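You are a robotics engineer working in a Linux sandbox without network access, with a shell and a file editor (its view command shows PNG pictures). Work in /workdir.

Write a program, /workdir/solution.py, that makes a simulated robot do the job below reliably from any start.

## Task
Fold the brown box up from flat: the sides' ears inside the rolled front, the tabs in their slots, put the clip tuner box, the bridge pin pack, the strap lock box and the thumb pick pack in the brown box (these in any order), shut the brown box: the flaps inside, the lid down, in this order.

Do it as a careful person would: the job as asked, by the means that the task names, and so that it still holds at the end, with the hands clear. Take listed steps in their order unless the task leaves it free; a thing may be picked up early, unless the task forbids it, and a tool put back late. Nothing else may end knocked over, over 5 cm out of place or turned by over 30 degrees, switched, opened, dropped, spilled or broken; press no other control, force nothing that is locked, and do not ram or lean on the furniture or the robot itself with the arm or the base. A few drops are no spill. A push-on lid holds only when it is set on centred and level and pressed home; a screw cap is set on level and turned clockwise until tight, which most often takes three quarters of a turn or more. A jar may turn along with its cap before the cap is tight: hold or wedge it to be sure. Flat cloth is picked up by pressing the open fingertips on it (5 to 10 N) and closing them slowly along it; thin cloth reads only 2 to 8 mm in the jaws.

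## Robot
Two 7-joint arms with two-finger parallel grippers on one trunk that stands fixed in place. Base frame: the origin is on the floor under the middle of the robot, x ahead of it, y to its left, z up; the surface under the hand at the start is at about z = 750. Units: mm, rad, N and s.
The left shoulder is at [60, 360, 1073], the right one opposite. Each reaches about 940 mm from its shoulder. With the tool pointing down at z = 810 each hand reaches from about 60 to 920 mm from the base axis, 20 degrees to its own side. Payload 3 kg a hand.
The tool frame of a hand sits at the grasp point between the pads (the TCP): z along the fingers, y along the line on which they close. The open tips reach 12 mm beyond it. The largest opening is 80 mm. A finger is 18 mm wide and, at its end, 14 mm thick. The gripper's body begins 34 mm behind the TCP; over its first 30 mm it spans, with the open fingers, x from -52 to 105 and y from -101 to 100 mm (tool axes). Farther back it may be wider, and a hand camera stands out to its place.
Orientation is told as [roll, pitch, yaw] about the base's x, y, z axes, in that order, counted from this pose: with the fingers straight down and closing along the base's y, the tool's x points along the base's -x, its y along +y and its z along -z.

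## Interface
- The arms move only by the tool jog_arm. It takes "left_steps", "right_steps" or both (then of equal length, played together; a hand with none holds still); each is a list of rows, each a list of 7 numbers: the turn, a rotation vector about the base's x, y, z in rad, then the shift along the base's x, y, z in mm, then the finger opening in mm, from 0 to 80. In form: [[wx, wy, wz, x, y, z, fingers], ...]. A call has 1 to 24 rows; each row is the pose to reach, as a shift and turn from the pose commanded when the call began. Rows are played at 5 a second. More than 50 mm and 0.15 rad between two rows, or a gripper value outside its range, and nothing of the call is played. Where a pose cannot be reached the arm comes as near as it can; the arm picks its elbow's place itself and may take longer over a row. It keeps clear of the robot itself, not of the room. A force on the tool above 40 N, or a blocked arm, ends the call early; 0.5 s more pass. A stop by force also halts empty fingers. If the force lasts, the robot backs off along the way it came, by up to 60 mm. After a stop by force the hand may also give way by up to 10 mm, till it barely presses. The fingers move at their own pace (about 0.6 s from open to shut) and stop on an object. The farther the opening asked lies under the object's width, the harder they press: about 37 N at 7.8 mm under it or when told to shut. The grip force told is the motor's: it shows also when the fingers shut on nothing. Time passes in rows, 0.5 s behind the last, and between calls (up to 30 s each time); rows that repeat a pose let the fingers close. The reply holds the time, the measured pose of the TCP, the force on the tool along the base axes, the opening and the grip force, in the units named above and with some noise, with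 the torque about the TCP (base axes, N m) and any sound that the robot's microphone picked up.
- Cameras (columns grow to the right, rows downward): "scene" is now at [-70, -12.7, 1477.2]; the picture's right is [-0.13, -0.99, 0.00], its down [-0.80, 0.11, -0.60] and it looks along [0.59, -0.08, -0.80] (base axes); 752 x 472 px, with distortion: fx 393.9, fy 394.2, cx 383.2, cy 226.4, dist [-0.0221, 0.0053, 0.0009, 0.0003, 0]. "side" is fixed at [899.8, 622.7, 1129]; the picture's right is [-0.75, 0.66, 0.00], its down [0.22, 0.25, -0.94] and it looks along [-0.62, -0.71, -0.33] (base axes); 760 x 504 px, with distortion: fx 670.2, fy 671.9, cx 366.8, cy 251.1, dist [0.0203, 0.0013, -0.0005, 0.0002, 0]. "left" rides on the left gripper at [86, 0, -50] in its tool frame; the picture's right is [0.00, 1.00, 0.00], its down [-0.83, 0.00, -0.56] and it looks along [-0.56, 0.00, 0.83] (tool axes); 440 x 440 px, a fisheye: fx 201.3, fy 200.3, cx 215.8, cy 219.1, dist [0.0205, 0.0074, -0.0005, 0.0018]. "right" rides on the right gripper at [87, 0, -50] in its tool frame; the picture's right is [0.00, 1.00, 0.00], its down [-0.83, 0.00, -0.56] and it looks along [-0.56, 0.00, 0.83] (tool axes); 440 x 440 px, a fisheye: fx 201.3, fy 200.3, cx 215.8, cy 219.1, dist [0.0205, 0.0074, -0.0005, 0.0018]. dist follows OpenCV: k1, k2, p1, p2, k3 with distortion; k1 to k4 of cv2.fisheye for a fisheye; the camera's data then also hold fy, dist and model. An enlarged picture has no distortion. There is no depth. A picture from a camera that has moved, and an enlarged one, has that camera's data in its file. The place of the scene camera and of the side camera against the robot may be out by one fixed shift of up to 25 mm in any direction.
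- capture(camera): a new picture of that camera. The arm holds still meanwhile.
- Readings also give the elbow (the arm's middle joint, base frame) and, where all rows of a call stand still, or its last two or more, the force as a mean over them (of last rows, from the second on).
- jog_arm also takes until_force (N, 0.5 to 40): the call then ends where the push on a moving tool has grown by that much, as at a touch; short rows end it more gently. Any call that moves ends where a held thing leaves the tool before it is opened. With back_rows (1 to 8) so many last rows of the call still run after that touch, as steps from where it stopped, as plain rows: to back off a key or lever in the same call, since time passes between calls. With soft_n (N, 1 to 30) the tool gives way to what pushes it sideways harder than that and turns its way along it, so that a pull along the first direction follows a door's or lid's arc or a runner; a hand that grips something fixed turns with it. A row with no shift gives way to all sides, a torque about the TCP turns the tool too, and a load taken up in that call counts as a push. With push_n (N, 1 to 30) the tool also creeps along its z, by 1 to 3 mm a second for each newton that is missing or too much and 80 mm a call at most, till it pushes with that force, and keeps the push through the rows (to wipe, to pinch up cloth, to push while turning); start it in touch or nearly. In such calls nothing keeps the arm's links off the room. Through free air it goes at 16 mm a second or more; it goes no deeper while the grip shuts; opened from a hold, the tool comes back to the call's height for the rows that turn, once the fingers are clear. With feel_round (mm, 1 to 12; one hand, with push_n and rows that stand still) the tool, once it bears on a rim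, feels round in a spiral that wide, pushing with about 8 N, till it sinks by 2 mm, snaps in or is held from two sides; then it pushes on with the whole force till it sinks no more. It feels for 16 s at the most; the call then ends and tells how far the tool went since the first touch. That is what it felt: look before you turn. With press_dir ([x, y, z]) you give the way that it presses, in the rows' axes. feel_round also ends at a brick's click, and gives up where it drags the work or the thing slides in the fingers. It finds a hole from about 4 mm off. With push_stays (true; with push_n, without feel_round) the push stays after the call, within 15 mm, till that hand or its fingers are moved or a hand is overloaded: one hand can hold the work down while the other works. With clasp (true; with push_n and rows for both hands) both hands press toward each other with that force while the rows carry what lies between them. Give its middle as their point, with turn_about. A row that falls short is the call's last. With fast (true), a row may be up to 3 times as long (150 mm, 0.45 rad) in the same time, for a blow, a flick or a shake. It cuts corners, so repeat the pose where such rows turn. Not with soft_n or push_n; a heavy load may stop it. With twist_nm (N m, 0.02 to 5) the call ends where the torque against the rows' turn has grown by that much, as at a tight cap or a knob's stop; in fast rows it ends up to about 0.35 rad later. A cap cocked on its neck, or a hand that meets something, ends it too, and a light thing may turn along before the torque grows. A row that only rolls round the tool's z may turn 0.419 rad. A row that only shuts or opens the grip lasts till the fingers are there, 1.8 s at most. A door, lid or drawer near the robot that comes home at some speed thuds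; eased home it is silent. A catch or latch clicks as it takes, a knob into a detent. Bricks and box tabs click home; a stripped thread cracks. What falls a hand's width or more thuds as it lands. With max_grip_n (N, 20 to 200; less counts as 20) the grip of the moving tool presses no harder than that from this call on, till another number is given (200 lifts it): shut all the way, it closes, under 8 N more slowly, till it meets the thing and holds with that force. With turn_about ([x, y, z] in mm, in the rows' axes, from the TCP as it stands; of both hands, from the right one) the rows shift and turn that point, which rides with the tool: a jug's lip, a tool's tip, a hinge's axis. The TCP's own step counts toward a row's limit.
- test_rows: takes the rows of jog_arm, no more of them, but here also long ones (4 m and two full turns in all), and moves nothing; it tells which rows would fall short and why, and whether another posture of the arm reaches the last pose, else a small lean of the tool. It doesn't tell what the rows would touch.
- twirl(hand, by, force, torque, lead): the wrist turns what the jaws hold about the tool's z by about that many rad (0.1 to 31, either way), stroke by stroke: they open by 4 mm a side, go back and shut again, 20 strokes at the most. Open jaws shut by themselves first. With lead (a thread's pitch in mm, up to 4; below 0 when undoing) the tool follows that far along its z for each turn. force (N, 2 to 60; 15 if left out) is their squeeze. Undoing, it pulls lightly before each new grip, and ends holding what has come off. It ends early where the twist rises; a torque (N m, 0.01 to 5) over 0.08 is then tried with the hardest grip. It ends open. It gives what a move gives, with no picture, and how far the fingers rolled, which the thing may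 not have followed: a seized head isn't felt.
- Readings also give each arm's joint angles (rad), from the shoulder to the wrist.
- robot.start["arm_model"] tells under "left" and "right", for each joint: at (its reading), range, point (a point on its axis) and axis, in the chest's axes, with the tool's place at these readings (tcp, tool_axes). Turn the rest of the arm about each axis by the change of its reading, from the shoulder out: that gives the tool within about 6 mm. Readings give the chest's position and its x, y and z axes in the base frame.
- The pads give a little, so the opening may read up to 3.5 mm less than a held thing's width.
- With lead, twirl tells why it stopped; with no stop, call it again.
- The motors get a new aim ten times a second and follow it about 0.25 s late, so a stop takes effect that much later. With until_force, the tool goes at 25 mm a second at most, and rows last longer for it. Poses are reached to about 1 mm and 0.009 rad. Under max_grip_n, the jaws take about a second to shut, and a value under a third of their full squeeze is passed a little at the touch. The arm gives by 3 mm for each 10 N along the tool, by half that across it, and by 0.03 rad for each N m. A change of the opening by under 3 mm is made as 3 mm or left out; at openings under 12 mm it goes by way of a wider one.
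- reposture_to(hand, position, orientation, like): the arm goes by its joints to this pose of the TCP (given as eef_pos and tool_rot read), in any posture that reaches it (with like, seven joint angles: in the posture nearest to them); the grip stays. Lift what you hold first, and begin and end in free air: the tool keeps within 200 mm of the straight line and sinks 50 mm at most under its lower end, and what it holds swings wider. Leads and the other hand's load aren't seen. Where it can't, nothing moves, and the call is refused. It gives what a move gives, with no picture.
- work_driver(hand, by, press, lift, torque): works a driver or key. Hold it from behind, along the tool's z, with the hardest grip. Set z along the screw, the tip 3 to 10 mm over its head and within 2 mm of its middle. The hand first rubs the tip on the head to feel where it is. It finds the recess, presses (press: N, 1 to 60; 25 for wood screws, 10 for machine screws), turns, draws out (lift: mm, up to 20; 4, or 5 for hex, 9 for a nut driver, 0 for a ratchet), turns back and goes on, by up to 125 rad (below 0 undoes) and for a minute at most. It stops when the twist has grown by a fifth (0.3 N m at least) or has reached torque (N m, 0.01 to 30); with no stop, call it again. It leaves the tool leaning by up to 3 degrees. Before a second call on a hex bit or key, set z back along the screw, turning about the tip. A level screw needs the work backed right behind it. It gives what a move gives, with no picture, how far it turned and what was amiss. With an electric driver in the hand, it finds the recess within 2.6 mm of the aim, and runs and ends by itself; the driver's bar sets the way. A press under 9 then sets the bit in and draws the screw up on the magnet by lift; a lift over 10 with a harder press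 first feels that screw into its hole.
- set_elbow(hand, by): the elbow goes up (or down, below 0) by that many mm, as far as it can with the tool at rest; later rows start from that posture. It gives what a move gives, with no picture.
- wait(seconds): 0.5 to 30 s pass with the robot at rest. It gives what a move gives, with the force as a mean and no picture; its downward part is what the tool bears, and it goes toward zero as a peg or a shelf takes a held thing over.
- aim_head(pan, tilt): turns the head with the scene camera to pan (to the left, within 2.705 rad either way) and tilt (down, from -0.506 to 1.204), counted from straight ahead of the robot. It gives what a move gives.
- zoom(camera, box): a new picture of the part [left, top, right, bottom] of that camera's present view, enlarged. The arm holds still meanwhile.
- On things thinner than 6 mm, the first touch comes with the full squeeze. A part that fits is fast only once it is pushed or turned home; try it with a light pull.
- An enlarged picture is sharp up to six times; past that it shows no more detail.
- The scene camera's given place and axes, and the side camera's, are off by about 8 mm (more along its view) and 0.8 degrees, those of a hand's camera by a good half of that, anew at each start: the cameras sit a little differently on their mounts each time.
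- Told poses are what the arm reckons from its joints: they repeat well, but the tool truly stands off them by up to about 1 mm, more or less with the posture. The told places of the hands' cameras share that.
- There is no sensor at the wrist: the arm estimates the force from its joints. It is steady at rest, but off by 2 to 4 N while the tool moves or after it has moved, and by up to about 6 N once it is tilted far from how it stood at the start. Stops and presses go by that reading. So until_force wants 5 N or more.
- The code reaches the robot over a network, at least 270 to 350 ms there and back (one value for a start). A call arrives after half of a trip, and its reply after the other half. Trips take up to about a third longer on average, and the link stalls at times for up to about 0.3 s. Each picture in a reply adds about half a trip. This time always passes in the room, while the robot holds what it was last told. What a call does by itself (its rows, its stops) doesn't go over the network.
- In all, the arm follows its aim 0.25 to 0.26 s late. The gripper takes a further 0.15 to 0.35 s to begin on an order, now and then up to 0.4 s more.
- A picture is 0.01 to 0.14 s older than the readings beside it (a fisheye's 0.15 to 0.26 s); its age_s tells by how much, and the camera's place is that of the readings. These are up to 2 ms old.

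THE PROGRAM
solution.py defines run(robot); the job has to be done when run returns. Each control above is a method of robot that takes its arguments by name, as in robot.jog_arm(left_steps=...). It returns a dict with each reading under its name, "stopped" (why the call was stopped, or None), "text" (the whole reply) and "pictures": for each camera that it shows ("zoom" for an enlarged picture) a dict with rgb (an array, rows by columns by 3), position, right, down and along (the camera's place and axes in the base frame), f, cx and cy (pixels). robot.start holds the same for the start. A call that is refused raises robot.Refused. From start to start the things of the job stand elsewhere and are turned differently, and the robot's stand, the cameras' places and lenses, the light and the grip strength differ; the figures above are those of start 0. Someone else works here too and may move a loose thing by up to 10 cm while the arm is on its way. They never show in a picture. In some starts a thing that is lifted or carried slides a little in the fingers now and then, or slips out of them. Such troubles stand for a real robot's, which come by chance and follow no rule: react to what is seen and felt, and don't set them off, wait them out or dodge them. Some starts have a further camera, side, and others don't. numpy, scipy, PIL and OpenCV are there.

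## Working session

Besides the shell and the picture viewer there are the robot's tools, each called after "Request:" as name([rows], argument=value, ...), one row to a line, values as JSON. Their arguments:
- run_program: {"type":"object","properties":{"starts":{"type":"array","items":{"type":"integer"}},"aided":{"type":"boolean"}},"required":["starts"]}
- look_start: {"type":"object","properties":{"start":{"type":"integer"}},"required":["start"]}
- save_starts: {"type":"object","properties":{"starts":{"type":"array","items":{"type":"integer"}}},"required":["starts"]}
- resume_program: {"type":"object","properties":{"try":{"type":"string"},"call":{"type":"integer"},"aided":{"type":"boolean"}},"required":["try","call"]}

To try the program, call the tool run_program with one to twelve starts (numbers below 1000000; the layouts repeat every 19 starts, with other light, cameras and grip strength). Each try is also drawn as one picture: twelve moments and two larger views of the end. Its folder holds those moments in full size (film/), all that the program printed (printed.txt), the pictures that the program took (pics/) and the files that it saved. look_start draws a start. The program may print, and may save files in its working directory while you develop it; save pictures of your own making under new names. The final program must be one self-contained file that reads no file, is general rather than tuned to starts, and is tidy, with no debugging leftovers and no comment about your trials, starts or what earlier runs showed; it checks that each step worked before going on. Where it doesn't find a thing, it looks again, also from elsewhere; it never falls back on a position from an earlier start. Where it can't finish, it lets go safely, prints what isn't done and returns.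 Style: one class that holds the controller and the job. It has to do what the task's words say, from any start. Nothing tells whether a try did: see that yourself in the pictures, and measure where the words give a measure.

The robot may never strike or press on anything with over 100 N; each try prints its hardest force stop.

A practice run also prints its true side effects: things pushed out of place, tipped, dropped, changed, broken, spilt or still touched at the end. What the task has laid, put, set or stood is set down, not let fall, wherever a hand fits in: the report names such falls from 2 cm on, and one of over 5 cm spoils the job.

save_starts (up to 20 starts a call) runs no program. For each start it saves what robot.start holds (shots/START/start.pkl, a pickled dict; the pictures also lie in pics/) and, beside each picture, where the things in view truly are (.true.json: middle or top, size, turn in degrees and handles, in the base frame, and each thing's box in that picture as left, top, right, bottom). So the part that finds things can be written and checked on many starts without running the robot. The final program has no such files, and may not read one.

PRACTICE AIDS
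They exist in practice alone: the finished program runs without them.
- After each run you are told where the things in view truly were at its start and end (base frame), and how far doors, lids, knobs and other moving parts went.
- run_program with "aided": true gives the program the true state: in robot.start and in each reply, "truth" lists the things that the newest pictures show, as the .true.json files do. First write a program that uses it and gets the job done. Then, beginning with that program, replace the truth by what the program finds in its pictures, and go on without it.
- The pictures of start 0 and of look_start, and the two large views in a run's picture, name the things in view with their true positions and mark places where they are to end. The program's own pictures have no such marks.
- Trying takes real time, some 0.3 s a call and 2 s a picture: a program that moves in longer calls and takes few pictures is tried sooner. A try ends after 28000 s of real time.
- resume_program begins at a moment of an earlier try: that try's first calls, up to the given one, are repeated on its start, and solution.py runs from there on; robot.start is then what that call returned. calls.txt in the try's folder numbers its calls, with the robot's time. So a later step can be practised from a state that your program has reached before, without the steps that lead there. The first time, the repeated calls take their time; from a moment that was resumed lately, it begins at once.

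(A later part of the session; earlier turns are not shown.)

Request:
run_program(starts=[190,191,192,195,199,200,201,203,206,207,225,226], aided=true)

```text
start 190: the program ran to its end; ended at 792 s after 377 calls; force stops 0; side effects: none; picture: runs/111_start190/film.png
truly, at the start (base frame, mm): brown box middle [470.0, -182.0, 751.0], turned 3.0 degrees; clip tuner box middle [413.0, -466.0, 759.0], turned -106.0 degrees; brown box inside top [470.0, -181.0, 753.0], turned 3.0 degrees; bridge pin pack middle [383.0, 216.0, 758.0], turned -86.0 degrees; strap lock box middle [568.0, -462.0, 759.0], turned 48.0 degrees; thumb pick pack middle [511.0, 246.0, 758.0], turned -52.0 degrees; cross screwdriver middle [645.0, 120.0, 765.0], turned -97.0 degrees; felt polishing block middle [730.0, -30.0, 763.0], turned -18.0 degrees; largest hex key middle [726.0, 131.0, 765.0], turned to -0.0 degrees (shut 0.0, open 180.0); brown box right lid wing middle [540.0, 54.0, 751.0], turned to 0.0 degrees (shut 90.0, open 0.0); second hex key middle [732.0, 136.0, 765.0], turned to -0.0 degrees (shut 0.0, open 180.0); third hex key middle [737.0, 142.0, 765.0], turned to -0.0 degrees (shut 0.0, open 180.0); folding hex key set middle [735.0, 130.0, 761.0], turned -78.0 degrees; brown box right back ear middle [557.0, -61.0, 751.0], turned to 0.0 degrees (shut 90.0, open 0.0); smallest hex key middle [741.0, 148.0, 765.0], turned to -0.0 degrees (shut 0.0, open 180.0); felt oiling block middle [712.0, -120.0, 763.0], turned 18.0 degrees
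truly, at the end (base frame, mm): brown box middle [463.0, -126.0, 751.0], turned -1.0 degrees; clip tuner box middle [439.0, -158.0, 762.0], turned 178.0 degrees; brown box inside top [463.0, -124.0, 753.0], turned -1.0 degrees; bridge pin pack middle [497.0, -154.0, 761.0], turned -92.0 degrees; strap lock box middle [488.0, -85.0, 762.0], turned -2.0 degrees; thumb pick pack middle [428.0, -90.0, 761.0], turned -91.0 degrees; brown box wall top middle [460.0, -214.0, 802.0], turned to 88.5 degrees (shut 90.0, open 0.0); brown box right front ear middle [500.0, -215.0, 777.0], turned to 89.6 degrees (shut 90.0, open 0.0); brown box front wall middle [460.0, -217.0, 777.0], turned to 89.4 degrees (shut 90.0, open 0.0); brown box inner wall middle [461.0, -210.0, 777.0], turned to 90.7 degrees (shut 90.0, open 0.0); brown box lid flap middle [461.0, -206.0, 775.0], turned to 86.4 degrees (shut 90.0, open 0.0); brown box left front ear middle [421.0, -213.0, 777.0], turned to 89.6 degrees (shut 90.0, open 0.0); brown box lid middle [463.0, -119.0, 798.0], turned to 93.6 degrees (shut 90.0, open 0.0); brown box right side middle [532.0, -127.0, 777.0], turned to 89.9 degrees (shut 90.0, open 0.0); brown box right lid wing middle [527.0, -124.0, 779.0], turned to 90.2 degrees (shut 90.0, open 0.0); guitar pick middle [668.0, 336.0, 752.0], turned -60.0 degrees
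truly, parts that move: largest hex key turns from 0 (shut) to 180 (open) degrees: -0 at the start, -0 to -0 on the way, -0 at the end; brown box right lid wing turns from 90 (shut) to 0 (open) degrees: 0 at the start, -0.1 to 168.9 on the way, 90.2 at the end; second hex key turns from 0 (shut) to 180 (open) degrees: -0 at the start, -0 to -0 on the way, -0 at the end; third hex key turns from 0 (shut) to 180 (open) degrees: -0 at the start, -0 to -0 on the way, -0 at the end; brown box right back ear turns from 90 (shut) to 0 (open) degrees: 0 at the start, -56.7 to 91.1 on the way, 90.3 at the end; smallest hex key turns from 0 (shut) to 180 (open) degrees: -0 at the start, -0 to -0 on the way, -0 at the end; brown box front wall turns from 90 (shut) to 0 (open) degrees: -0 at the start, -0.1 to 90.5 on the way, 89.4 at the end; brown box wall top turns from 90 (shut) to 0 (open) degrees: -0 at the start, -0.1 to 98.1 on the way, 88.5 at the end

start 191: the program ran to its end; ended at 677 s after 347 calls; force stops 0; side effects: none; picture: runs/111_start191/film.png
truly, at the start (base frame, mm): brown box middle [479.0, -80.0, 751.0], turned -3.0 degrees; clip tuner box middle [502.0, -350.0, 759.0], turned -58.0 degrees; brown box inside top [479.0, -78.0, 753.0], turned -3.0 degrees; bridge pin pack middle [468.0, 353.0, 758.0], turned -96.0 degrees; strap lock box middle [630.0, -351.0, 759.0], turned -79.0 degrees; thumb pick pack middle [622.0, 331.0, 758.0], turned -98.0 degrees; brown box lid flap middle [496.0, 255.0, 751.0], turned to 0.0 degrees (shut 90.0, open 0.0); cross screwdriver middle [695.0, 220.0, 765.0], turned -97.0 degrees; brown box right lid wing middle [575.0, 147.0, 751.0], turned to 0.0 degrees (shut 90.0, open 0.0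); brown box lid middle [490.0, 148.0, 751.0], turned to 0.0 degrees (shut 90.0, open 0.0); brown box left lid wing middle [407.0, 156.0, 751.0], turned to 0.0 degrees (shut 90.0, open 0.0); largest hex key middle [777.0, 230.0, 765.0], turned to -0.0 degrees (shut 0.0, open 180.0); second hex key middle [783.0, 236.0, 765.0], turned to -0.0 degrees (shut 0.0, open 180.0); brown box right front ear middle [567.0, -202.0, 751.0], turned to -0.0 degrees (shut 90.0, open 0.0); third hex key middle [787.0, 241.0, 765.0], turned to -0.0 degrees (shut 0.0, open 180.0); smallest hex key middle [791.0, 247.0, 765.0], turned to -0.0 degrees (shut 0.0, open 180.0)
truly, at the end (base frame, mm): brown box middle [464.0, -93.0, 751.0], turned 0.0 degrees; clip tuner box middle [446.0, -126.0, 762.0], turned 180.0 degrees; brown box inside top [464.0, -91.0, 753.0], turned 0.0 degrees; bridge pin pack middle [503.0, -120.0, 761.0], turned -90.0 degrees; strap lock box middle [488.0, -52.0, 762.0], turned -180.0 degrees; thumb pick pack middle [434.0, -56.0, 761.0], turned -88.0 degrees; brown box wall top middle [464.0, -182.0, 802.0], turned to 86.4 degrees (shut 90.0, open 0.0); brown box right front ear middle [504.0, -181.0, 777.0], turned to 89.6 degrees (shut 90.0, open 0.0); brown box front wall middle [464.0, -185.0, 777.0], turned to 89.4 degrees (shut 90.0, open 0.0); brown box inner wall middle [464.0, -178.0, 777.0], turned to 92.8 degrees (shut 90.0, open 0.0); brown box lid flap middle [464.0, -173.0, 775.0], turned to 85.8 degrees (shut 90.0, open 0.0); brown box left front ear middle [424.0, -182.0, 777.0], turned to 89.6 degrees (shut 90.0, open 0.0); brown box lid middle [464.0, -86.0, 799.0], turned to 94.0 degrees (shut 90.0, open 0.0); brown box right side middle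 [533.0, -93.0, 777.0], turned to 89.9 degrees (shut 90.0, open 0.0); brown box right lid wing middle [528.0, -89.0, 779.0], turned to 89.9 degrees (shut 90.0, open 0.0); brown box left lid wing middle [401.0, -89.0, 779.0], turned to 95.1 degrees (shut 90.0, open 0.0)
truly, parts that move: brown box lid flap turns from 90 (shut) to 0 (open) degrees: 0 at the start, 0 to 117 on the way, 85.8 at the end; brown box right lid wing turns from 90 (shut) to 0 (open) degrees: 0 at the start, -0.1 to 169.8 on the way, 89.9 at the end; brown box lid turns from 90 (shut) to 0 (open) degrees: 0 at the start, -3.2 to 94 on the way, 94 at the end; brown box left lid wing turns from 90 (shut) to 0 (open) degrees: 0 at the start, -0.2 to 172 on the way, 95.1 at the end; largest hex key turns from 0 (shut) to 180 (open) degrees: -0 at the start, -0 to -0 on the way, -0 at the end; second hex key turns from 0 (shut) to 180 (open) degrees: -0 at the start, -0 to -0 on the way, -0 at the end; brown box right front ear turns from 90 (shut) to 0 (open) degrees: -0 at the start, -60.7 to 90 on the way, 89.6 at the end; third hex key turns from 0 (shut) to 180 (open) degrees: -0 at the start, -0 to -0 on the way, -0 at the end
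Trouble while trying to pack the clip tuner box: the clip tuner box slipped out

start 192: the program ran to its end; ended at 808 s after 401 calls; force stops 1, the hardest at 40 N; side effects: none; picture: runs/111_start192/film.png
truly, at the start (base frame, mm): brown box middle [486.0, -74.0, 751.0], turned -16.0 degrees; clip tuner box middle [390.0, -339.0, 759.0], turned -106.0 degrees; brown box inside top [486.0, -72.0, 753.0], turned -16.0 degrees; bridge pin pack middle [518.0, 341.0, 758.0], turned -59.0 degrees; strap lock box middle [580.0, -267.0, 759.0], turned -88.0 degrees; thumb pick pack middle [374.0, 267.0, 758.0], turned -127.0 degrees; brown box inner wall middle [437.0, -240.0, 751.0], turned to -0.0 degrees (shut 90.0, open 0.0); brown box wall top middle [445.0, -213.0, 751.0], turned to -0.0 degrees (shut 90.0, open 0.0); brown box front wall middle [453.0, -186.0, 751.0], turned to -0.0 degrees (shut 90.0, open 0.0); brown box right front ear middle [543.0, -213.0, 751.0], turned to -0.0 degrees (shut 90.0, open 0.0); brown box left front ear middle [363.0, -160.0, 752.0], turned to -0.0 degrees (shut 90.0, open 0.0); brown box lid middle [550.0, 145.0, 751.0], turned to -0.0 degrees (shut 90.0, open 0.0); brown box left lid wing middle [470.0, 172.0, 751.0], turned to 0.0 degrees (shut 90.0, open 0.0); brown box lid flap middle [580.0, 248.0, 751.0], turned to 0.0 degrees (shut 90.0, open 0.0); brown box right lid wing middle [632.0, 125.0, 751.0], turned to 0.0 degrees (shut 90.0, open 0.0); brown box back wall middle [519.0, 38.0, 751.0], turned to -0.0 degrees (shut 90.0, open 0.0)
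truly, at the end (base frame, mm): brown box middle [463.0, -121.0, 751.0], turned -1.0 degrees; clip tuner box middle [442.0, -153.0, 762.0], turned 177.0 degrees; brown box inside top [463.0, -119.0, 753.0], turned -1.0 degrees; bridge pin pack middle [497.0, -150.0, 761.0], turned -92.0 degrees; strap lock box middle [491.0, -81.0, 762.0], turned 179.0 degrees; thumb pick pack middle [433.0, -84.0, 761.0], turned -93.0 degrees; brown box wall top middle [462.0, -209.0, 802.0], turned to 87.5 degrees (shut 90.0, open 0.0); brown box right front ear middle [501.0, -210.0, 777.0], turned to 89.6 degrees (shut 90.0, open 0.0); brown box front wall middle [462.0, -212.0, 777.0], turned to 89.4 degrees (shut 90.0, open 0.0); brown box inner wall middle [462.0, -205.0, 777.0], turned to 91.7 degrees (shut 90.0, open 0.0); brown box lid flap middle [462.0, -201.0, 776.0], turned to 86.1 degrees (shut 90.0, open 0.0); brown box left front ear middle [422.0, -208.0, 777.0], turned to 89.6 degrees (shut 90.0, open 0.0); cross screwdriver middle [645.0, 270.0, 765.0], turned -97.0 degrees; brown box lid middle [463.0, -114.0, 799.0], turned to 93.8 degrees (shut 90.0, open 0.0); brown box right side middle [532.0, -122.0, 777.0], turned to 90.0 degrees (shut 90.0, open 0.0); brown box right lid wing middle [528.0, -118.0, 779.0], turned to 89.7 degrees (shut 90.0, open 0.0)
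truly, parts that move: brown box inner wall turns from 90 (shut) to 0 (open) degrees: -0 at the start, -0 to 104.3 on the way, 91.7 at the end; brown box wall top turns from 90 (shut) to 0 (open) degrees: -0 at the start, -0.1 to 98.1 on the way, 87.5 at the end; brown box front wall turns from 90 (shut) to 0 (open) degrees: -0 at the start, -0.1 to 90.5 on the way, 89.4 at the end; brown box right front ear turns from 90 (shut) to 0 (open) degrees: -0 at the start, -30.9 to 90 on the way, 89.6 at the end; brown box left front ear turns from 90 (shut) to 0 (open) degrees: -0 at the start, -70 to 153.6 on the way, 89.6 at the end; brown box lid turns from 90 (shut) to 0 (open) degrees: -0 at the start, -2.9 to 93.8 on the way, 93.8 at the end; brown box left lid wing turns from 90 (shut) to 0 (open) degrees: 0 at the start, 0 to 163.9 on the way, 87.9 at the end; brown box lid flap turns from 90 (shut) to 0 (open) degrees: 0 at the start, -0.6 to 119.3 on the way, 86.1 at the end

start 195: the program ran to its end; ended at 799 s after 383 calls; force stops 1, the hardest at 51 N; side effects: none; picture: runs/111_start195/film.png
truly, at the start (base frame, mm): brown box middle [330.0, 4.0, 751.0], turned -17.0 degrees; clip tuner box middle [317.0, -297.0, 759.0], turned -78.0 degrees; brown box inside top [330.0, 6.0, 753.0], turned -17.0 degrees; bridge pin pack middle [290.0, 462.0, 758.0], turned -162.0 degrees; strap lock box middle [409.0, -273.0, 759.0], turned -159.0 degrees; thumb pick pack middle [458.0, 434.0, 758.0], turned -90.0 degrees; microfibre cloth middle [637.0, -202.0, 753.0], its own corners [[502.0, -90.0, 753.0], [523.0, -328.0, 754.0], [764.0, -309.0, 753.0], [743.0, -71.0, 753.0]], 100% lying open; brown box right front ear middle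 [386.0, -135.0, 751.0], turned to -0.0 degrees (shut 90.0, open 0.0); marker pen middle [535.0, 40.0, 759.0], turned -99.0 degrees; brown box right side middle [420.0, -23.0, 751.0], turned to -0.0 degrees (shut 90.0, open 0.0); cross screwdriver middle [545.0, 320.0, 765.0], turned -97.0 degrees; largest hex key middle [627.0, 330.0, 765.0], turned to -0.0 degrees (shut 0.0, open 180.0); second hex key middle [633.0, 336.0, 765.0], turned to -0.0 degrees (shut 0.0, open 180.0); third hex key middle [638.0, 342.0, 765.0], turned to -0.0 degrees (shut 0.0, open 180.0); smallest hex key middle [641.0, 347.0, 765.0], turned to -0.0 degrees (shut 0.0, open 180.0); folding hex key set middle [635.0, 330.0, 761.0], turned -78.0 degrees
truly, at the end (base frame, mm): brown box middle [409.0, -56.0, 751.0], turned -1.0 degrees; clip tuner box middle [386.0, -88.0, 762.0], turned 179.0 degrees; brown box inside top [409.0, -54.0, 753.0], turned -1.0 degrees; bridge pin pack middle [443.0, -85.0, 761.0], turned -90.0 degrees; strap lock box middle [432.0, -14.0, 762.0], turned -180.0 degrees; thumb pick pack middle [376.0, -14.0, 761.0], turned -89.0 degrees; brown box wall top middle [408.0, -144.0, 802.0], turned to 87.8 degrees (shut 90.0, open 0.0); brown box right front ear middle [448.0, -145.0, 776.0], turned to 89.6 degrees (shut 90.0, open 0.0); brown box front wall middle [408.0, -148.0, 777.0], turned to 89.4 degrees (shut 90.0, open 0.0); brown box inner wall middle [408.0, -140.0, 777.0], turned to 91.4 degrees (shut 90.0, open 0.0); brown box lid flap middle [408.0, -136.0, 775.0], turned to 85.8 degrees (shut 90.0, open 0.0); cross screwdriver middle [545.0, 320.0, 765.0], turned -97.0 degrees; brown box left front ear middle [368.0, -144.0, 777.0], turned to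 89.6 degrees (shut 90.0, open 0.0); brown box lid middle [409.0, -49.0, 798.0], turned to 94.1 degrees (shut 90.0, open 0.0); largest hex key middle [627.0, 330.0, 765.0], turned to -0.0 degrees (shut 0.0, open 180.0); brown box right side middle [478.0, -57.0, 777.0], turned to 90.0 degrees (shut 90.0, open 0.0)
truly, parts that move: brown box right front ear turns from 90 (shut) to 0 (open) degrees: -0 at the start, -60.3 to 90 on the way, 89.6 at the end; brown box right side turns from 90 (shut) to 0 (open) degrees: -0 at the start, -0 to 155.4 on the way, 90 at the end; largest hex key turns from 0 (shut) to 180 (open) degrees: -0 at the start, -0 to -0 on the way, -0 at the end; second hex key turns from 0 (shut) to 180 (open) degrees: -0 at the start, -0 to -0 on the way, -0 at the end; third hex key turns from 0 (shut) to 180 (open) degrees: -0 at the start, -0 to -0 on the way, -0 at the end; smallest hex key turns from 0 (shut) to 180 (open) degrees: -0 at the start, -0 to -0 on the way, -0 at the end; brown box lid flap turns from 90 (shut) to 0 (open) degrees: 0 at the start, -0.1 to 118.2 on the way, 85.8 at the end; brown box lid turns from 90 (shut) to 0 (open) degrees: 0 at the start, -2.5 to 94.1 on the way, 94.1 at the end
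Trouble while trying to fold the near back ear and far back ear: stopped in row 14 (left hand): the force on the tool passed its limit at 51 N (the readings are from after the stop); the commanded pose is now the measured one

start 199: the program ran to its end; ended at 762 s after 339 calls; force stops 3, the hardest at 44 N; side effects: none; picture: runs/111_start199/film.png
truly, at the start (base frame, mm): brown box middle [602.0, -53.0, 751.0], turned -11.0 degrees; clip tuner box middle [561.0, -379.0, 759.0], turned -51.0 degrees; brown box inside top [602.0, -51.0, 753.0], turned -11.0 degrees; bridge pin pack middle [575.0, 362.0, 758.0], turned -77.0 degrees; strap lock box middle [705.0, -387.0, 759.0], turned 65.0 degrees; thumb pick pack middle [694.0, 354.0, 758.0], turned -164.0 degrees; brown box left lid wing middle [562.0, 190.0, 751.0], turned to 0.0 degrees (shut 90.0, open 0.0); brown box inner wall middle [570.0, -223.0, 751.0], turned to 0.0 degrees (shut 90.0, open 0.0); brown box wall top middle [575.0, -196.0, 751.0], turned to -0.0 degrees (shut 90.0, open 0.0); brown box lid middle [644.0, 171.0, 751.0], turned to 0.0 degrees (shut 90.0, open 0.0); brown box lid flap middle [664.0, 276.0, 751.0], turned to 0.0 degrees (shut 90.0, open 0.0); brown box front wall middle [580.0, -168.0, 751.0], turned to -0.0 degrees (shut 90.0, open 0.0); brown box left back ear middle [531.0, 79.0, 751.0], turned to 0.0 degrees (shut 90.0, open 0.0); brown box right front ear middle [673.0, -186.0, 751.0], turned to -0.0 degrees (shut 90.0, open 0.0); brown box back wall middle [624.0, 62.0, 751.0], turned to -0.0 degrees (shut 90.0, open 0.0); brown box left front ear middle [488.0, -151.0, 751.0], turned to -0.0 degrees (shut 90.0, open 0.0)
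truly, at the end (base frame, mm): brown box middle [558.0, 61.0, 751.0], turned -2.0 degrees; clip tuner box middle [561.0, -379.0, 759.0], turned -51.0 degrees; brown box inside top [558.0, 63.0, 753.0], turned -2.0 degrees; bridge pin pack middle [577.0, 467.0, 758.0], turned -180.0 degrees; strap lock box middle [705.0, -387.0, 759.0], turned 65.0 degrees; thumb pick pack middle [736.0, 305.0, 758.0], turned 179.0 degrees; brown box inner wall middle [555.0, -45.0, 816.0], turned to 34.0 degrees (shut 90.0, open 0.0); brown box wall top middle [554.0, -61.0, 794.0], turned to 44.8 degrees (shut 90.0, open 0.0); brown box right front ear middle [599.0, -34.0, 781.0], turned to 80.3 degrees (shut 90.0, open 0.0); brown box front wall middle [555.0, -46.0, 771.0], turned to 51.9 degrees (shut 90.0, open 0.0); brown box lid flap middle [568.0, 396.0, 752.0], turned to 1.1 degrees (shut 90.0, open 0.0); brown box left front ear middle [512.0, -29.0, 780.0], turned to 83.3 degrees (shut 90.0, open 0.0); brown box right lid wing middle [629.0, 290.0, 772.0], turned to 90.0 degrees (shut 90.0, open 0.0); brown box right side middle [631.0, 59.0, 776.0], turned to 80.8 degrees (shut 90.0, open 0.0); brown box left lid wing middle [502.0, 294.0, 771.0], turned to 93.7 degrees (shut 90.0, open 0.0); brown box lid middle [565.0, 289.0, 752.0], turned to -1.3 degrees (shut 90.0, open 0.0)
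truly, parts that move: brown box left lid wing turns from 90 (shut) to 0 (open) degrees: 0 at the start, -0.2 to 171.1 on the way, 93.7 at the end; brown box inner wall turns from 90 (shut) to 0 (open) degrees: 0 at the start, 0 to 129.1 on the way, 34 at the end; brown box wall top turns from 90 (shut) to 0 (open) degrees: -0 at the start, -19.7 to 73 on the way, 44.8 at the end; brown box lid turns from 90 (shut) to 0 (open) degrees: 0 at the start, -3.1 to 8.6 on the way, -1.3 at the end; brown box lid flap turns from 90 (shut) to 0 (open) degrees: 0 at the start, 0 to 1.1 on the way, 1.1 at the end; brown box front wall turns from 90 (shut) to 0 (open) degrees: -0 at the start, -0.1 to 90.6 on the way, 51.9 at the end; brown box left back ear turns from 90 (shut) to 0 (open) degrees: 0 at the start, -63.4 to 9.9 on the way, -28.8 at the end; brown box right front ear turns from 90 (shut) to 0 (open) degrees: -0 at the start, -40.4 to 91.2 on the way, 80.3 at the end
Trouble while trying to clear the way: the thumb pick pack has moved
Trouble while trying to roll the front in: stopped in row 11 (right hand): the force on the tool passed its limit at 40 N (the readings are from after the stop); the commanded pose is now the measured one
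Trouble while trying to roll the front in: stopped in row 11 (right hand): the force on the tool passed its limit at 40 N (the readings are from after the stop); the commanded pose is now the measured one
Trouble while trying to roll the front in: stopped in row 10 (right hand): the force on the tool passed its limit at 44 N (the readings are from after the stop); the commanded pose is now the measured one
Not done: folding the box up, packing the goods, shutting the box (could not roll the front in).

start 200: the program ran to its end; ended at 890 s after 391 calls; force stops 6, the hardest at 52 N; side effects: none; picture: runs/111_start200/film.png
truly, at the start (base frame, mm): brown box middle [371.0, -71.0, 751.0], turned 18.0 degrees; clip tuner box middle [270.0, -312.0, 759.0], turned -87.0 degrees; brown box inside top [370.0, -70.0, 753.0], turned 18.0 degrees; bridge pin pack middle [370.0, 397.0, 758.0], turned -150.0 degrees; strap lock box middle [412.0, -322.0, 759.0], turned -11.0 degrees; thumb pick pack middle [420.0, 295.0, 758.0], turned -64.0 degrees; felt polishing block middle [630.0, 120.0, 763.0], turned -18.0 degrees; largest hex key middle [627.0, 280.0, 765.0], turned to -0.0 degrees (shut 0.0, open 180.0); second hex key middle [633.0, 286.0, 765.0], turned to -0.0 degrees (shut 0.0, open 180.0); third hex key middle [637.0, 292.0, 765.0], turned to -0.0 degrees (shut 0.0, open 180.0); folding hex key set middle [635.0, 280.0, 761.0], turned -78.0 degrees; smallest hex key middle [641.0, 297.0, 765.0], turned to -0.0 degrees (shut 0.0, open 180.0); felt oiling block middle [612.0, 30.0, 763.0], turned 18.0 degrees; brown box inner wall middle [424.0, -236.0, 751.0], turned to 0.0 degrees (shut 90.0, open 0.0); cross screwdriver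 middle [545.0, 270.0, 765.0], turned -97.0 degrees; brown box right front ear middle [497.0, -154.0, 751.0], turned to -0.0 degrees (shut 90.0, open 0.0)
truly, at the end (base frame, mm): brown box middle [386.0, 153.0, 751.0], turned -1.0 degrees; clip tuner box middle [270.0, -312.0, 759.0], turned -87.0 degrees; brown box inside top [386.0, 154.0, 753.0], turned -1.0 degrees; bridge pin pack middle [398.0, 527.0, 758.0], turned 179.0 degrees; strap lock box middle [414.0, -340.0, 759.0], turned -1.0 degrees; thumb pick pack middle [490.0, 519.0, 758.0], turned 88.0 degrees; brown box inner wall middle [384.0, 41.0, 821.0], turned to 1.5 degrees (shut 90.0, open 0.0); brown box wall top middle [384.0, 31.0, 794.0], turned to 56.4 degrees (shut 90.0, open 0.0); brown box right front ear middle [428.0, 59.0, 781.0], turned to 80.5 degrees (shut 90.0, open 0.0); brown box front wall middle [384.0, 45.0, 771.0], turned to 51.8 degrees (shut 90.0, open 0.0); brown box lid flap middle [391.0, 488.0, 757.0], turned to 0.3 degrees (shut 90.0, open 0.0); brown box left front ear middle [336.0, 61.0, 784.0], turned to 81.0 degrees (shut 90.0, open 0.0); marker pen middle [537.0, -8.0, 759.0], turned -96.0 degrees; brown box right lid wing middle [454.0, 383.0, 775.0], turned to 90.1 degrees (shut 90.0, open 0.0); pick tray middle [571.0, 520.0, 759.0], turned -90.0 degrees; guitar pick middle [569.0, 556.0, 752.0], turned -110.0 degrees
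truly, parts that move: largest hex key turns from 0 (shut) to 180 (open) degrees: -0 at the start, -0 to -0 on the way, -0 at the end; second hex key turns from 0 (shut) to 180 (open) degrees: -0 at the start, -0 to -0 on the way, -0 at the end; third hex key turns from 0 (shut) to 180 (open) degrees: -0 at the start, -0 to -0 on the way, -0 at the end; smallest hex key turns from 0 (shut) to 180 (open) degrees: -0 at the start, -0 to -0 on the way, -0 at the end; brown box inner wall turns from 90 (shut) to 0 (open) degrees: 0 at the start, 0 to 11.4 on the way, 1.5 at the end; brown box right front ear turns from 90 (shut) to 0 (open) degrees: -0 at the start, -44.6 to 90.1 on the way, 80.5 at the end; brown box right lid wing turns from 90 (shut) to 0 (open) degrees: 0 at the start, -0.1 to 171.7 on the way, 90.1 at the end; brown box wall top turns from 90 (shut) to 0 (open) degrees: -0 at the start, -0 to 98.5 on the way, 56.4 at the end
Trouble while trying to push the blank back: out of reach of the right hand
Trouble while trying to fold the front: stopped in row 5 (left hand): the held thing left the tool; the commanded pose is now the measured one
Trouble while trying to roll the front in: stopped in row 22 (right hand): the force on the tool passed its limit at 40 N (the readings are from after the stop); the commanded pose is now the measured one
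Trouble while trying to roll the front in: stopped in row 12 (right hand): the force on the tool passed its limit at 44 N (the readings are from after the stop); the commanded pose is now the measured one
Trouble while trying to roll the front in: stopped in row 12 (right hand): the force on the tool passed its limit at 52 N (the readings are from after the stop); the commanded pose is now the measured one
Trouble while trying to clear the way: the thumb pick pack slipped out
Trouble while trying to roll the front in: stopped in row 12 (right hand): the force on the tool passed its limit at 47 N (the readings are from after the stop); the commanded pose is now the measured one
Trouble while trying to roll the front in: stopped in row 12 (right hand): the force on the tool passed its limit at 51 N (the readings are from after the stop); the commanded pose is now the measured one
Not done: folding the box up, packing the goods, shutting the box (could not roll the front in).

start 201: the program ran to its end; ended at 925 s after 443 calls; force stops 1, the hardest at 40 N; side effects: none; picture: runs/111_start201/film.png
truly, at the start (base frame, mm): brown box middle [483.0, -132.0, 751.0], turned -11.0 degrees; clip tuner box middle [414.0, -395.0, 759.0], turned -79.0 degrees; brown box inside top [483.0, -130.0, 753.0], turned -11.0 degrees; bridge pin pack middle [387.0, 321.0, 758.0], turned -129.0 degrees; strap lock box middle [546.0, -351.0, 759.0], turned -97.0 degrees; thumb pick pack middle [489.0, 282.0, 758.0], turned -132.0 degrees; brown box lid flap middle [546.0, 197.0, 751.0], turned to 0.0 degrees (shut 90.0, open 0.0); brown box lid middle [526.0, 92.0, 751.0], turned to -0.0 degrees (shut 90.0, open 0.0); brown box left lid wing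 middle [444.0, 111.0, 751.0], turned to 0.0 degrees (shut 90.0, open 0.0); brown box right lid wing middle [609.0, 80.0, 751.0], turned to -0.0 degrees (shut 90.0, open 0.0); cross screwdriver middle [645.0, 220.0, 765.0], turned -97.0 degrees; brown box inner wall middle [450.0, -302.0, 751.0], turned to -0.0 degrees (shut 90.0, open 0.0); brown box wall top middle [455.0, -274.0, 751.0], turned to -0.0 degrees (shut 90.0, open 0.0); brown box back wall middle [505.0, -17.0, 751.0], turned to -0.0 degrees (shut 90.0, open 0.0); brown box front wall middle [461.0, -247.0, 751.0], turned to -0.0 degrees (shut 90.0, open 0.0); brown box left back ear middle [412.0, 0.0, 751.0], turned to 0.0 degrees (shut 90.0, open 0.0)
truly, at the end (base frame, mm): brown box middle [464.0, -130.0, 751.0], turned -1.0 degrees; clip tuner box middle [440.0, -162.0, 762.0], turned 177.0 degrees; brown box inside top [464.0, -128.0, 753.0], turned -1.0 degrees; bridge pin pack middle [498.0, -160.0, 761.0], turned -90.0 degrees; strap lock box middle [489.0, -90.0, 762.0], turned 180.0 degrees; thumb pick pack middle [431.0, -94.0, 761.0], turned -92.0 degrees; brown box wall top middle [462.0, -218.0, 802.0], turned to 86.6 degrees (shut 90.0, open 0.0); brown box right front ear middle [502.0, -219.0, 777.0], turned to 89.6 degrees (shut 90.0, open 0.0); brown box front wall middle [462.0, -222.0, 777.0], turned to 89.4 degrees (shut 90.0, open 0.0); brown box inner wall middle [462.0, -215.0, 777.0], turned to 92.6 degrees (shut 90.0, open 0.0); brown box lid flap middle [462.0, -210.0, 775.0], turned to 85.6 degrees (shut 90.0, open 0.0); brown box left front ear middle [422.0, -218.0, 777.0], turned to 89.6 degrees (shut 90.0, open 0.0); cross screwdriver middle [645.0, 220.0, 765.0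], turned -97.0 degrees; brown box lid middle [464.0, -123.0, 799.0], turned to 94.2 degrees (shut 90.0, open 0.0); brown box right side middle [533.0, -131.0, 777.0], turned to 89.8 degrees (shut 90.0, open 0.0); brown box right lid wing middle [528.0, -127.0, 779.0], turned to 89.9 degrees (shut 90.0, open 0.0)
truly, parts that move: brown box lid flap turns from 90 (shut) to 0 (open) degrees: 0 at the start, -0.1 to 116.5 on the way, 85.6 at the end; brown box lid turns from 90 (shut) to 0 (open) degrees: -0 at the start, -2.9 to 94.2 on the way, 94.2 at the end; brown box left lid wing turns from 90 (shut) to 0 (open) degrees: 0 at the start, 0 to 172 on the way, 95.3 at the end; brown box right lid wing turns from 90 (shut) to 0 (open) degrees: -0 at the start, -0.1 to 169.7 on the way, 89.9 at the end; brown box inner wall turns from 90 (shut) to 0 (open) degrees: -0 at the start, -0 to 109.3 on the way, 92.6 at the end; brown box wall top turns from 90 (shut) to 0 (open) degrees: -0 at the start, -0.1 to 98.2 on the way, 86.6 at the end; brown box back wall turns from 90 (shut) to 0 (open) degrees: -0 at the start, -0 to 90.5 on the way, 87.7 at the end; brown box front wall turns from 90 (shut) to 0 (open) degrees: -0 at the start, -0.1 to 90.5 on the way, 89.4 at the end
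Trouble while trying to bring the blank to the bench's edge: stopped in row 8 (right hand): the force on the tool passed its limit at 40 N (the readings are from after the stop); the commanded pose is now the measured one

start 203: the program ran to its end; ended at 788 s after 402 calls; force stops 0; side effects: none; picture: runs/111_start203/film.png
truly, at the start (base frame, mm): brown box middle [484.0, -3.0, 751.0], turned -16.0 degrees; clip tuner box middle [422.0, -279.0, 759.0], turned -117.0 degrees; brown box inside top [484.0, -1.0, 753.0], turned -16.0 degrees; bridge pin pack middle [376.0, 395.0, 758.0], turned -102.0 degrees; strap lock box middle [545.0, -337.0, 759.0], turned -34.0 degrees; thumb pick pack middle [379.0, 243.0, 758.0], turned -132.0 degrees; microfibre cloth middle [737.0, -252.0, 753.0], its own corners [[602.0, -140.0, 753.0], [623.0, -378.0, 754.0], [864.0, -359.0, 753.0], [843.0, -121.0, 753.0]], 100% lying open; brown box right front ear middle [541.0, -142.0, 751.0], turned to 0.0 degrees (shut 90.0, open 0.0); brown box lid middle [547.0, 216.0, 751.0], turned to 0.0 degrees (shut 90.0, open 0.0); brown box left lid wing middle [467.0, 243.0, 751.0], turned to 0.0 degrees (shut 90.0, open 0.0); cross screwdriver middle [645.0, 270.0, 765.0], turned -97.0 degrees; brown box right lid wing middle [629.0, 196.0, 751.0], turned to -0.0 degrees (shut 90.0, open 0.0); brown box lid flap middle [577.0, 319.0, 751.0], turned to 0.0 degrees (shut 90.0, open 0.0); brown box inner wall middle [435.0, -169.0, 751.0], turned to -0.0 degrees (shut 90.0, open 0.0); brown box back wall middle [516.0, 109.0, 751.0], turned to -0.0 degrees (shut 90.0, open 0.0); brown box wall top middle [443.0, -143.0, 751.0], turned to -0.0 degrees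 (shut 90.0, open 0.0)
truly, at the end (base frame, mm): brown box middle [462.0, -114.0, 751.0], turned 1.0 degrees; clip tuner box middle [440.0, -147.0, 762.0], turned -179.0 degrees; brown box inside top [462.0, -112.0, 753.0], turned 1.0 degrees; bridge pin pack middle [498.0, -141.0, 761.0], turned -87.0 degrees; strap lock box middle [484.0, -73.0, 762.0], turned 2.0 degrees; thumb pick pack middle [431.0, -76.0, 761.0], turned -88.0 degrees; brown box wall top middle [464.0, -202.0, 802.0], turned to 88.4 degrees (shut 90.0, open 0.0); brown box right front ear middle [503.0, -202.0, 777.0], turned to 89.6 degrees (shut 90.0, open 0.0); brown box front wall middle [464.0, -205.0, 777.0], turned to 89.4 degrees (shut 90.0, open 0.0); brown box inner wall middle [463.0, -198.0, 777.0], turned to 90.8 degrees (shut 90.0, open 0.0); brown box lid flap middle [463.0, -194.0, 775.0], turned to 86.2 degrees (shut 90.0, open 0.0); brown box left front ear middle [424.0, -203.0, 777.0], turned to 89.6 degrees (shut 90.0, open 0.0); cross screwdriver middle [645.0, 270.0, 765.0], turned -97.0 degrees; brown box lid middle [462.0, -107.0, 799.0], turned to 93.7 degrees (shut 90.0, open 0.0); brown box right side middle [532.0, -113.0, 777.0], turned to 89.5 degrees (shut 90.0, open 0.0); brown box right lid wing middle [527.0, -109.0, 779.0], turned to 90.0 degrees (shut 90.0, open 0.0)
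truly, parts that move: brown box right front ear turns from 90 (shut) to 0 (open) degrees: 0 at the start, -35.4 to 90 on the way, 89.6 at the end; brown box lid turns from 90 (shut) to 0 (open) degrees: 0 at the start, -3.3 to 93.7 on the way, 93.7 at the end; brown box left lid wing turns from 90 (shut) to 0 (open) degrees: 0 at the start, -0.1 to 172 on the way, 94.7 at the end; brown box right lid wing turns from 90 (shut) to 0 (open) degrees: -0 at the start, -0.1 to 172 on the way, 90 at the end; brown box lid flap turns from 90 (shut) to 0 (open) degrees: 0 at the start, -0.1 to 118.9 on the way, 86.2 at the end; brown box inner wall turns from 90 (shut) to 0 (open) degrees: -0 at the start, -0 to 102.9 on the way, 90.8 at the end; brown box back wall turns from 90 (shut) to 0 (open) degrees: -0 at the start, -0 to 90.5 on the way, 88.2 at the end; brown box wall top turns from 90 (shut) to 0 (open) degrees: -0 at the start, -0 to 97.9 on the way, 88.4 at the end

start 206: the program ran to its end; ended at 942 s after 397 calls; force stops 4, the hardest at 48 N; side effects: none; picture: runs/111_start206/film.png
truly, at the start (base frame, mm): brown box middle [571.0, -3.0, 751.0], turned -35.0 degrees; clip tuner box middle [318.0, -154.0, 759.0], turned -103.0 degrees; brown box inside top [572.0, -2.0, 753.0], turned -35.0 degrees; bridge pin pack middle [843.0, 287.0, 758.0], turned 110.0 degrees; strap lock box middle [451.0, -298.0, 759.0], turned -110.0 degrees; thumb pick pack middle [867.0, 167.0, 758.0], turned -116.0 degrees; brown box left lid wing middle [636.0, 234.0, 751.0], turned to 0.0 degrees (shut 90.0, open 0.0); brown box lid middle [703.0, 183.0, 751.0], turned to 0.0 degrees (shut 90.0, open 0.0); brown box left back ear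 middle [561.0, 146.0, 751.0], turned to 0.0 degrees (shut 90.0, open 0.0); brown box back wall middle [638.0, 92.0, 751.0], turned to -0.0 degrees (shut 90.0, open 0.0); brown box lid flap middle [764.0, 270.0, 751.0], turned to 0.0 degrees (shut 90.0, open 0.0); brown box right lid wing middle [773.0, 137.0, 751.0], turned to 0.0 degrees (shut 90.0, open 0.0); brown box right back ear middle [715.0, 37.0, 751.0], turned to 0.0 degrees (shut 90.0, open 0.0); brown box left side middle [494.0, 51.0, 751.0], turned to -0.0 degrees (shut 90.0, open 0.0); brown box right front ear middle [580.0, -154.0, 751.0], turned to -0.0 degrees (shut 90.0, open 0.0); brown box inner wall middle [471.0, -145.0, 751.0], turned to 0.0 degrees (shut 90.0, open 0.0)
truly, at the end (base frame, mm): brown box middle [583.0, 53.0, 751.0], turned -45.0 degrees; clip tuner box middle [515.0, -255.0, 759.0], turned -134.0 degrees; brown box inside top [584.0, 54.0, 753.0], turned -45.0 degrees; bridge pin pack middle [804.0, 366.0, 758.0], turned 89.0 degrees; strap lock box middle [451.0, -298.0, 759.0], turned -110.0 degrees; thumb pick pack middle [782.0, 13.0, 758.0], turned -117.0 degrees; brown box inner wall middle [502.0, -27.0, 821.0], turned to 1.5 degrees (shut 90.0, open 0.0); brown box wall top middle [496.0, -33.0, 794.0], turned to 54.6 degrees (shut 90.0, open 0.0); brown box right lid wing middle [792.0, 171.0, 772.0], turned to 90.0 degrees (shut 90.0, open 0.0); brown box right front ear middle [548.0, -43.0, 780.0], turned to 81.9 degrees (shut 90.0, open 0.0); brown box right back ear middle [723.0, 73.0, 775.0], turned to -28.5 degrees (shut 90.0, open 0.0); brown box front wall middle [507.0, -23.0, 771.0], turned to 51.5 degrees (shut 90.0, open 0.0); brown box lid middle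 [744.0, 214.0, 752.0], turned to -2.0 degrees (shut 90.0, open 0.0); brown box left lid wing middle [702.0, 261.0, 772.0], turned to 95.3 degrees (shut 90.0, open 0.0); brown box left front ear middle [484.0, 21.0, 783.0], turned to 81.7 degrees (shut 90.0, open 0.0); brown box back wall middle [665.0, 136.0, 752.0], turned to 1.7 degrees (shut 90.0, open 0.0)
truly, parts that move: brown box left lid wing turns from 90 (shut) to 0 (open) degrees: 0 at the start, -0.2 to 172 on the way, 95.3 at the end; brown box lid turns from 90 (shut) to 0 (open) degrees: 0 at the start, -3.5 to 9.8 on the way, -2 at the end; brown box left back ear turns from 90 (shut) to 0 (open) degrees: 0 at the start, -17.7 to 9.5 on the way, -10.2 at the end; brown box back wall turns from 90 (shut) to 0 (open) degrees: -0 at the start, -0 to 19.4 on the way, 1.7 at the end; brown box lid flap turns from 90 (shut) to 0 (open) degrees: 0 at the start, -0.1 to 0.3 on the way, 0.2 at the end; brown box right lid wing turns from 90 (shut) to 0 (open) degrees: 0 at the start, -0.1 to 170.5 on the way, 90 at the end; brown box right back ear turns from 90 (shut) to 0 (open) degrees: 0 at the start, -60.6 to 5 on the way, -28.5 at the end; brown box left side turns from 90 (shut) to 0 (open) degrees: -0 at the start, -0 to 142.9 on the way, 76 at the end
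Trouble while trying to roll the front in: stopped in row 12 (right hand): the force on the tool passed its limit at 46 N (the readings are from after the stop); the commanded pose is now the measured one
Trouble while trying to roll the front in: stopped in row 12 (right hand): the force on the tool passed its limit at 48 N (the readings are from after the stop); the commanded pose is now the measured one
Trouble while trying to roll the front in: stopped in row 12 (right hand): the force on the tool passed its limit at 44 N (the readings are from after the stop); the commanded pose is now the measured one
Trouble while trying to clear the way: there is no free room on the bench
Trouble while trying to clear the way: there is no free room on the bench
Trouble while trying to clear the way: there is no free room on the bench
Trouble while trying to clear the way: there is no free room on the bench
Trouble while trying to clear the way: there is no free room on the bench
Trouble while trying to clear the way: there is no free room on the bench
Trouble while trying to clear the way: there is no free room on the bench
Trouble while trying to clear the way: there is no free room on the bench
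Trouble while trying to roll the front in: could not clear the way
Trouble while trying to clear the way: there is no free room on the bench
Trouble while trying to clear the way: there is no free room on the bench
Trouble while trying to clear the way: there is no free room on the bench
Trouble while trying to clear the way: there is no free room on the bench
Trouble while trying to clear the way: there is no free room on the bench
Trouble while trying to clear the way: there is no free room on the bench
Trouble while trying to clear the way: there is no free room on the bench
Trouble while trying to clear the way: there is no free room on the bench
Trouble while trying to roll the front in: could not clear the way
Not done: folding the box up, packing the goods, shutting the box (could not roll the front in).

start 207: the program ran to its end; ended at 772 s after 383 calls; force stops 0; side effects: none; picture: runs/111_start207/film.png
truly, at the start (base frame, mm): brown box middle [345.0, 21.0, 751.0], turned -21.0 degrees; clip tuner box middle [332.0, -248.0, 759.0], turned 35.0 degrees; brown box inside top [346.0, 23.0, 753.0], turned -21.0 degrees; bridge pin pack middle [295.0, 448.0, 758.0], turned -106.0 degrees; strap lock box middle [445.0, -291.0, 759.0], turned -102.0 degrees; thumb pick pack middle [387.0, 395.0, 758.0], turned -130.0 degrees; largest hex key middle [627.0, 330.0, 765.0], turned to -0.0 degrees (shut 0.0, open 180.0); second hex key middle [633.0, 336.0, 765.0], turned to -0.0 degrees (shut 0.0, open 180.0); third hex key middle [638.0, 342.0, 765.0], turned to -0.0 degrees (shut 0.0, open 180.0); smallest hex key middle [641.0, 347.0, 765.0], turned to -0.0 degrees (shut 0.0, open 180.0); folding hex key set middle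 [635.0, 330.0, 761.0], turned -78.0 degrees; cross screwdriver middle [545.0, 320.0, 765.0], turned -97.0 degrees; microfibre cloth middle [637.0, -202.0, 753.0], its own corners [[502.0, -90.0, 753.0], [523.0, -328.0, 754.0], [764.0, -309.0, 753.0], [743.0, -71.0, 753.0]], 100% lying open; brown box right front ear middle [391.0, -122.0, 751.0], turned to 0.0 degrees (shut 90.0, open 0.0); rusty stripped screw middle [598.0, 452.0, 753.0], turned -49.0 degrees; rusty stripped screw middle [559.0, 469.0, 753.0], turned 39.0 degrees
truly, at the end (base frame, mm): brown box middle [410.0, -49.0, 751.0], turned 0.0 degrees; clip tuner box middle [387.0, -82.0, 762.0], turned 0.0 degrees; brown box inside top [410.0, -48.0, 753.0], turned 0.0 degrees; bridge pin pack middle [446.0, -79.0, 761.0], turned -91.0 degrees; strap lock box middle [436.0, -8.0, 762.0], turned -177.0 degrees; thumb pick pack middle [377.0, -15.0, 761.0], turned -92.0 degrees; brown box wall top middle [411.0, -138.0, 802.0], turned to 88.5 degrees (shut 90.0, open 0.0); brown box right front ear middle [450.0, -138.0, 777.0], turned to 89.6 degrees (shut 90.0, open 0.0); brown box front wall middle [411.0, -141.0, 777.0], turned to 89.4 degrees (shut 90.0, open 0.0); brown box inner wall middle [411.0, -134.0, 777.0], turned to 90.7 degrees (shut 90.0, open 0.0); brown box lid flap middle [411.0, -129.0, 775.0], turned to 85.5 degrees (shut 90.0, open 0.0); cross screwdriver middle [544.0, 320.0, 765.0], turned -98.0 degrees; brown box left front ear middle [371.0, -138.0, 777.0], turned to 89.6 degrees (shut 90.0, open 0.0); brown box lid middle [410.0, -42.0, 799.0], turned to 94.2 degrees (shut 90.0, open 0.0); largest hex key middle [627.0, 330.0, 765.0], turned to -0.0 degrees (shut 0.0, open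 180.0); rusty stripped screw middle [559.0, 469.0, 753.0], turned 39.0 degrees
truly, parts that move: largest hex key turns from 0 (shut) to 180 (open) degrees: -0 at the start, -0 to -0 on the way, -0 at the end; second hex key turns from 0 (shut) to 180 (open) degrees: -0 at the start, -0 to -0 on the way, -0 at the end; third hex key turns from 0 (shut) to 180 (open) degrees: -0 at the start, -0 to -0 on the way, -0 at the end; smallest hex key turns from 0 (shut) to 180 (open) degrees: -0 at the start, -0 to -0 on the way, -0 at the end; brown box right front ear turns from 90 (shut) to 0 (open) degrees: 0 at the start, -56.6 to 90 on the way, 89.6 at the end; brown box lid flap turns from 90 (shut) to 0 (open) degrees: 0 at the start, 0 to 114.5 on the way, 85.5 at the end; brown box lid turns from 90 (shut) to 0 (open) degrees: -0 at the start, -4.6 to 94.2 on the way, 94.2 at the end; brown box left lid wing turns from 90 (shut) to 0 (open) degrees: 0 at the start, -0.1 to 172 on the way, 94.7 at the end

start 225: the program ran to its end; ended at 1734 s after 742 calls; force stops 0; side effects: none; picture: runs/111_start225/film.png
truly, at the start (base frame, mm): brown box middle [571.0, -3.0, 751.0], turned -35.0 degrees; clip tuner box middle [318.0, -154.0, 759.0], turned -103.0 degrees; brown box inside top [572.0, -2.0, 753.0], turned -35.0 degrees; bridge pin pack middle [843.0, 287.0, 758.0], turned 110.0 degrees; strap lock box middle [451.0, -298.0, 759.0], turned -110.0 degrees; thumb pick pack middle [867.0, 168.0, 758.0], turned -116.0 degrees; brown box left back ear middle [561.0, 146.0, 751.0], turned to 0.0 degrees (shut 90.0, open 0.0); brown box left lid wing middle [636.0, 234.0, 751.0], turned to 0.0 degrees (shut 90.0, open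 0.0); brown box right front ear middle [580.0, -153.0, 751.0], turned to -0.0 degrees (shut 90.0, open 0.0); brown box wall top middle [487.0, -122.0, 751.0], turned to -0.0 degrees (shut 90.0, open 0.0); brown box front wall middle [504.0, -99.0, 751.0], turned to -0.0 degrees (shut 90.0, open 0.0); brown box inner wall middle [471.0, -145.0, 751.0], turned to 0.0 degrees (shut 90.0, open 0.0); brown box back wall middle [638.0, 92.0, 751.0], turned to -0.0 degrees (shut 90.0, open 0.0); brown box lid middle [703.0, 183.0, 751.0], turned to 0.0 degrees (shut 90.0, open 0.0); marker pen middle [725.0, -102.0, 759.0], turned -144.0 degrees; brown box right side middle [648.0, -58.0, 751.0], turned to -0.0 degrees (shut 90.0, open 0.0)
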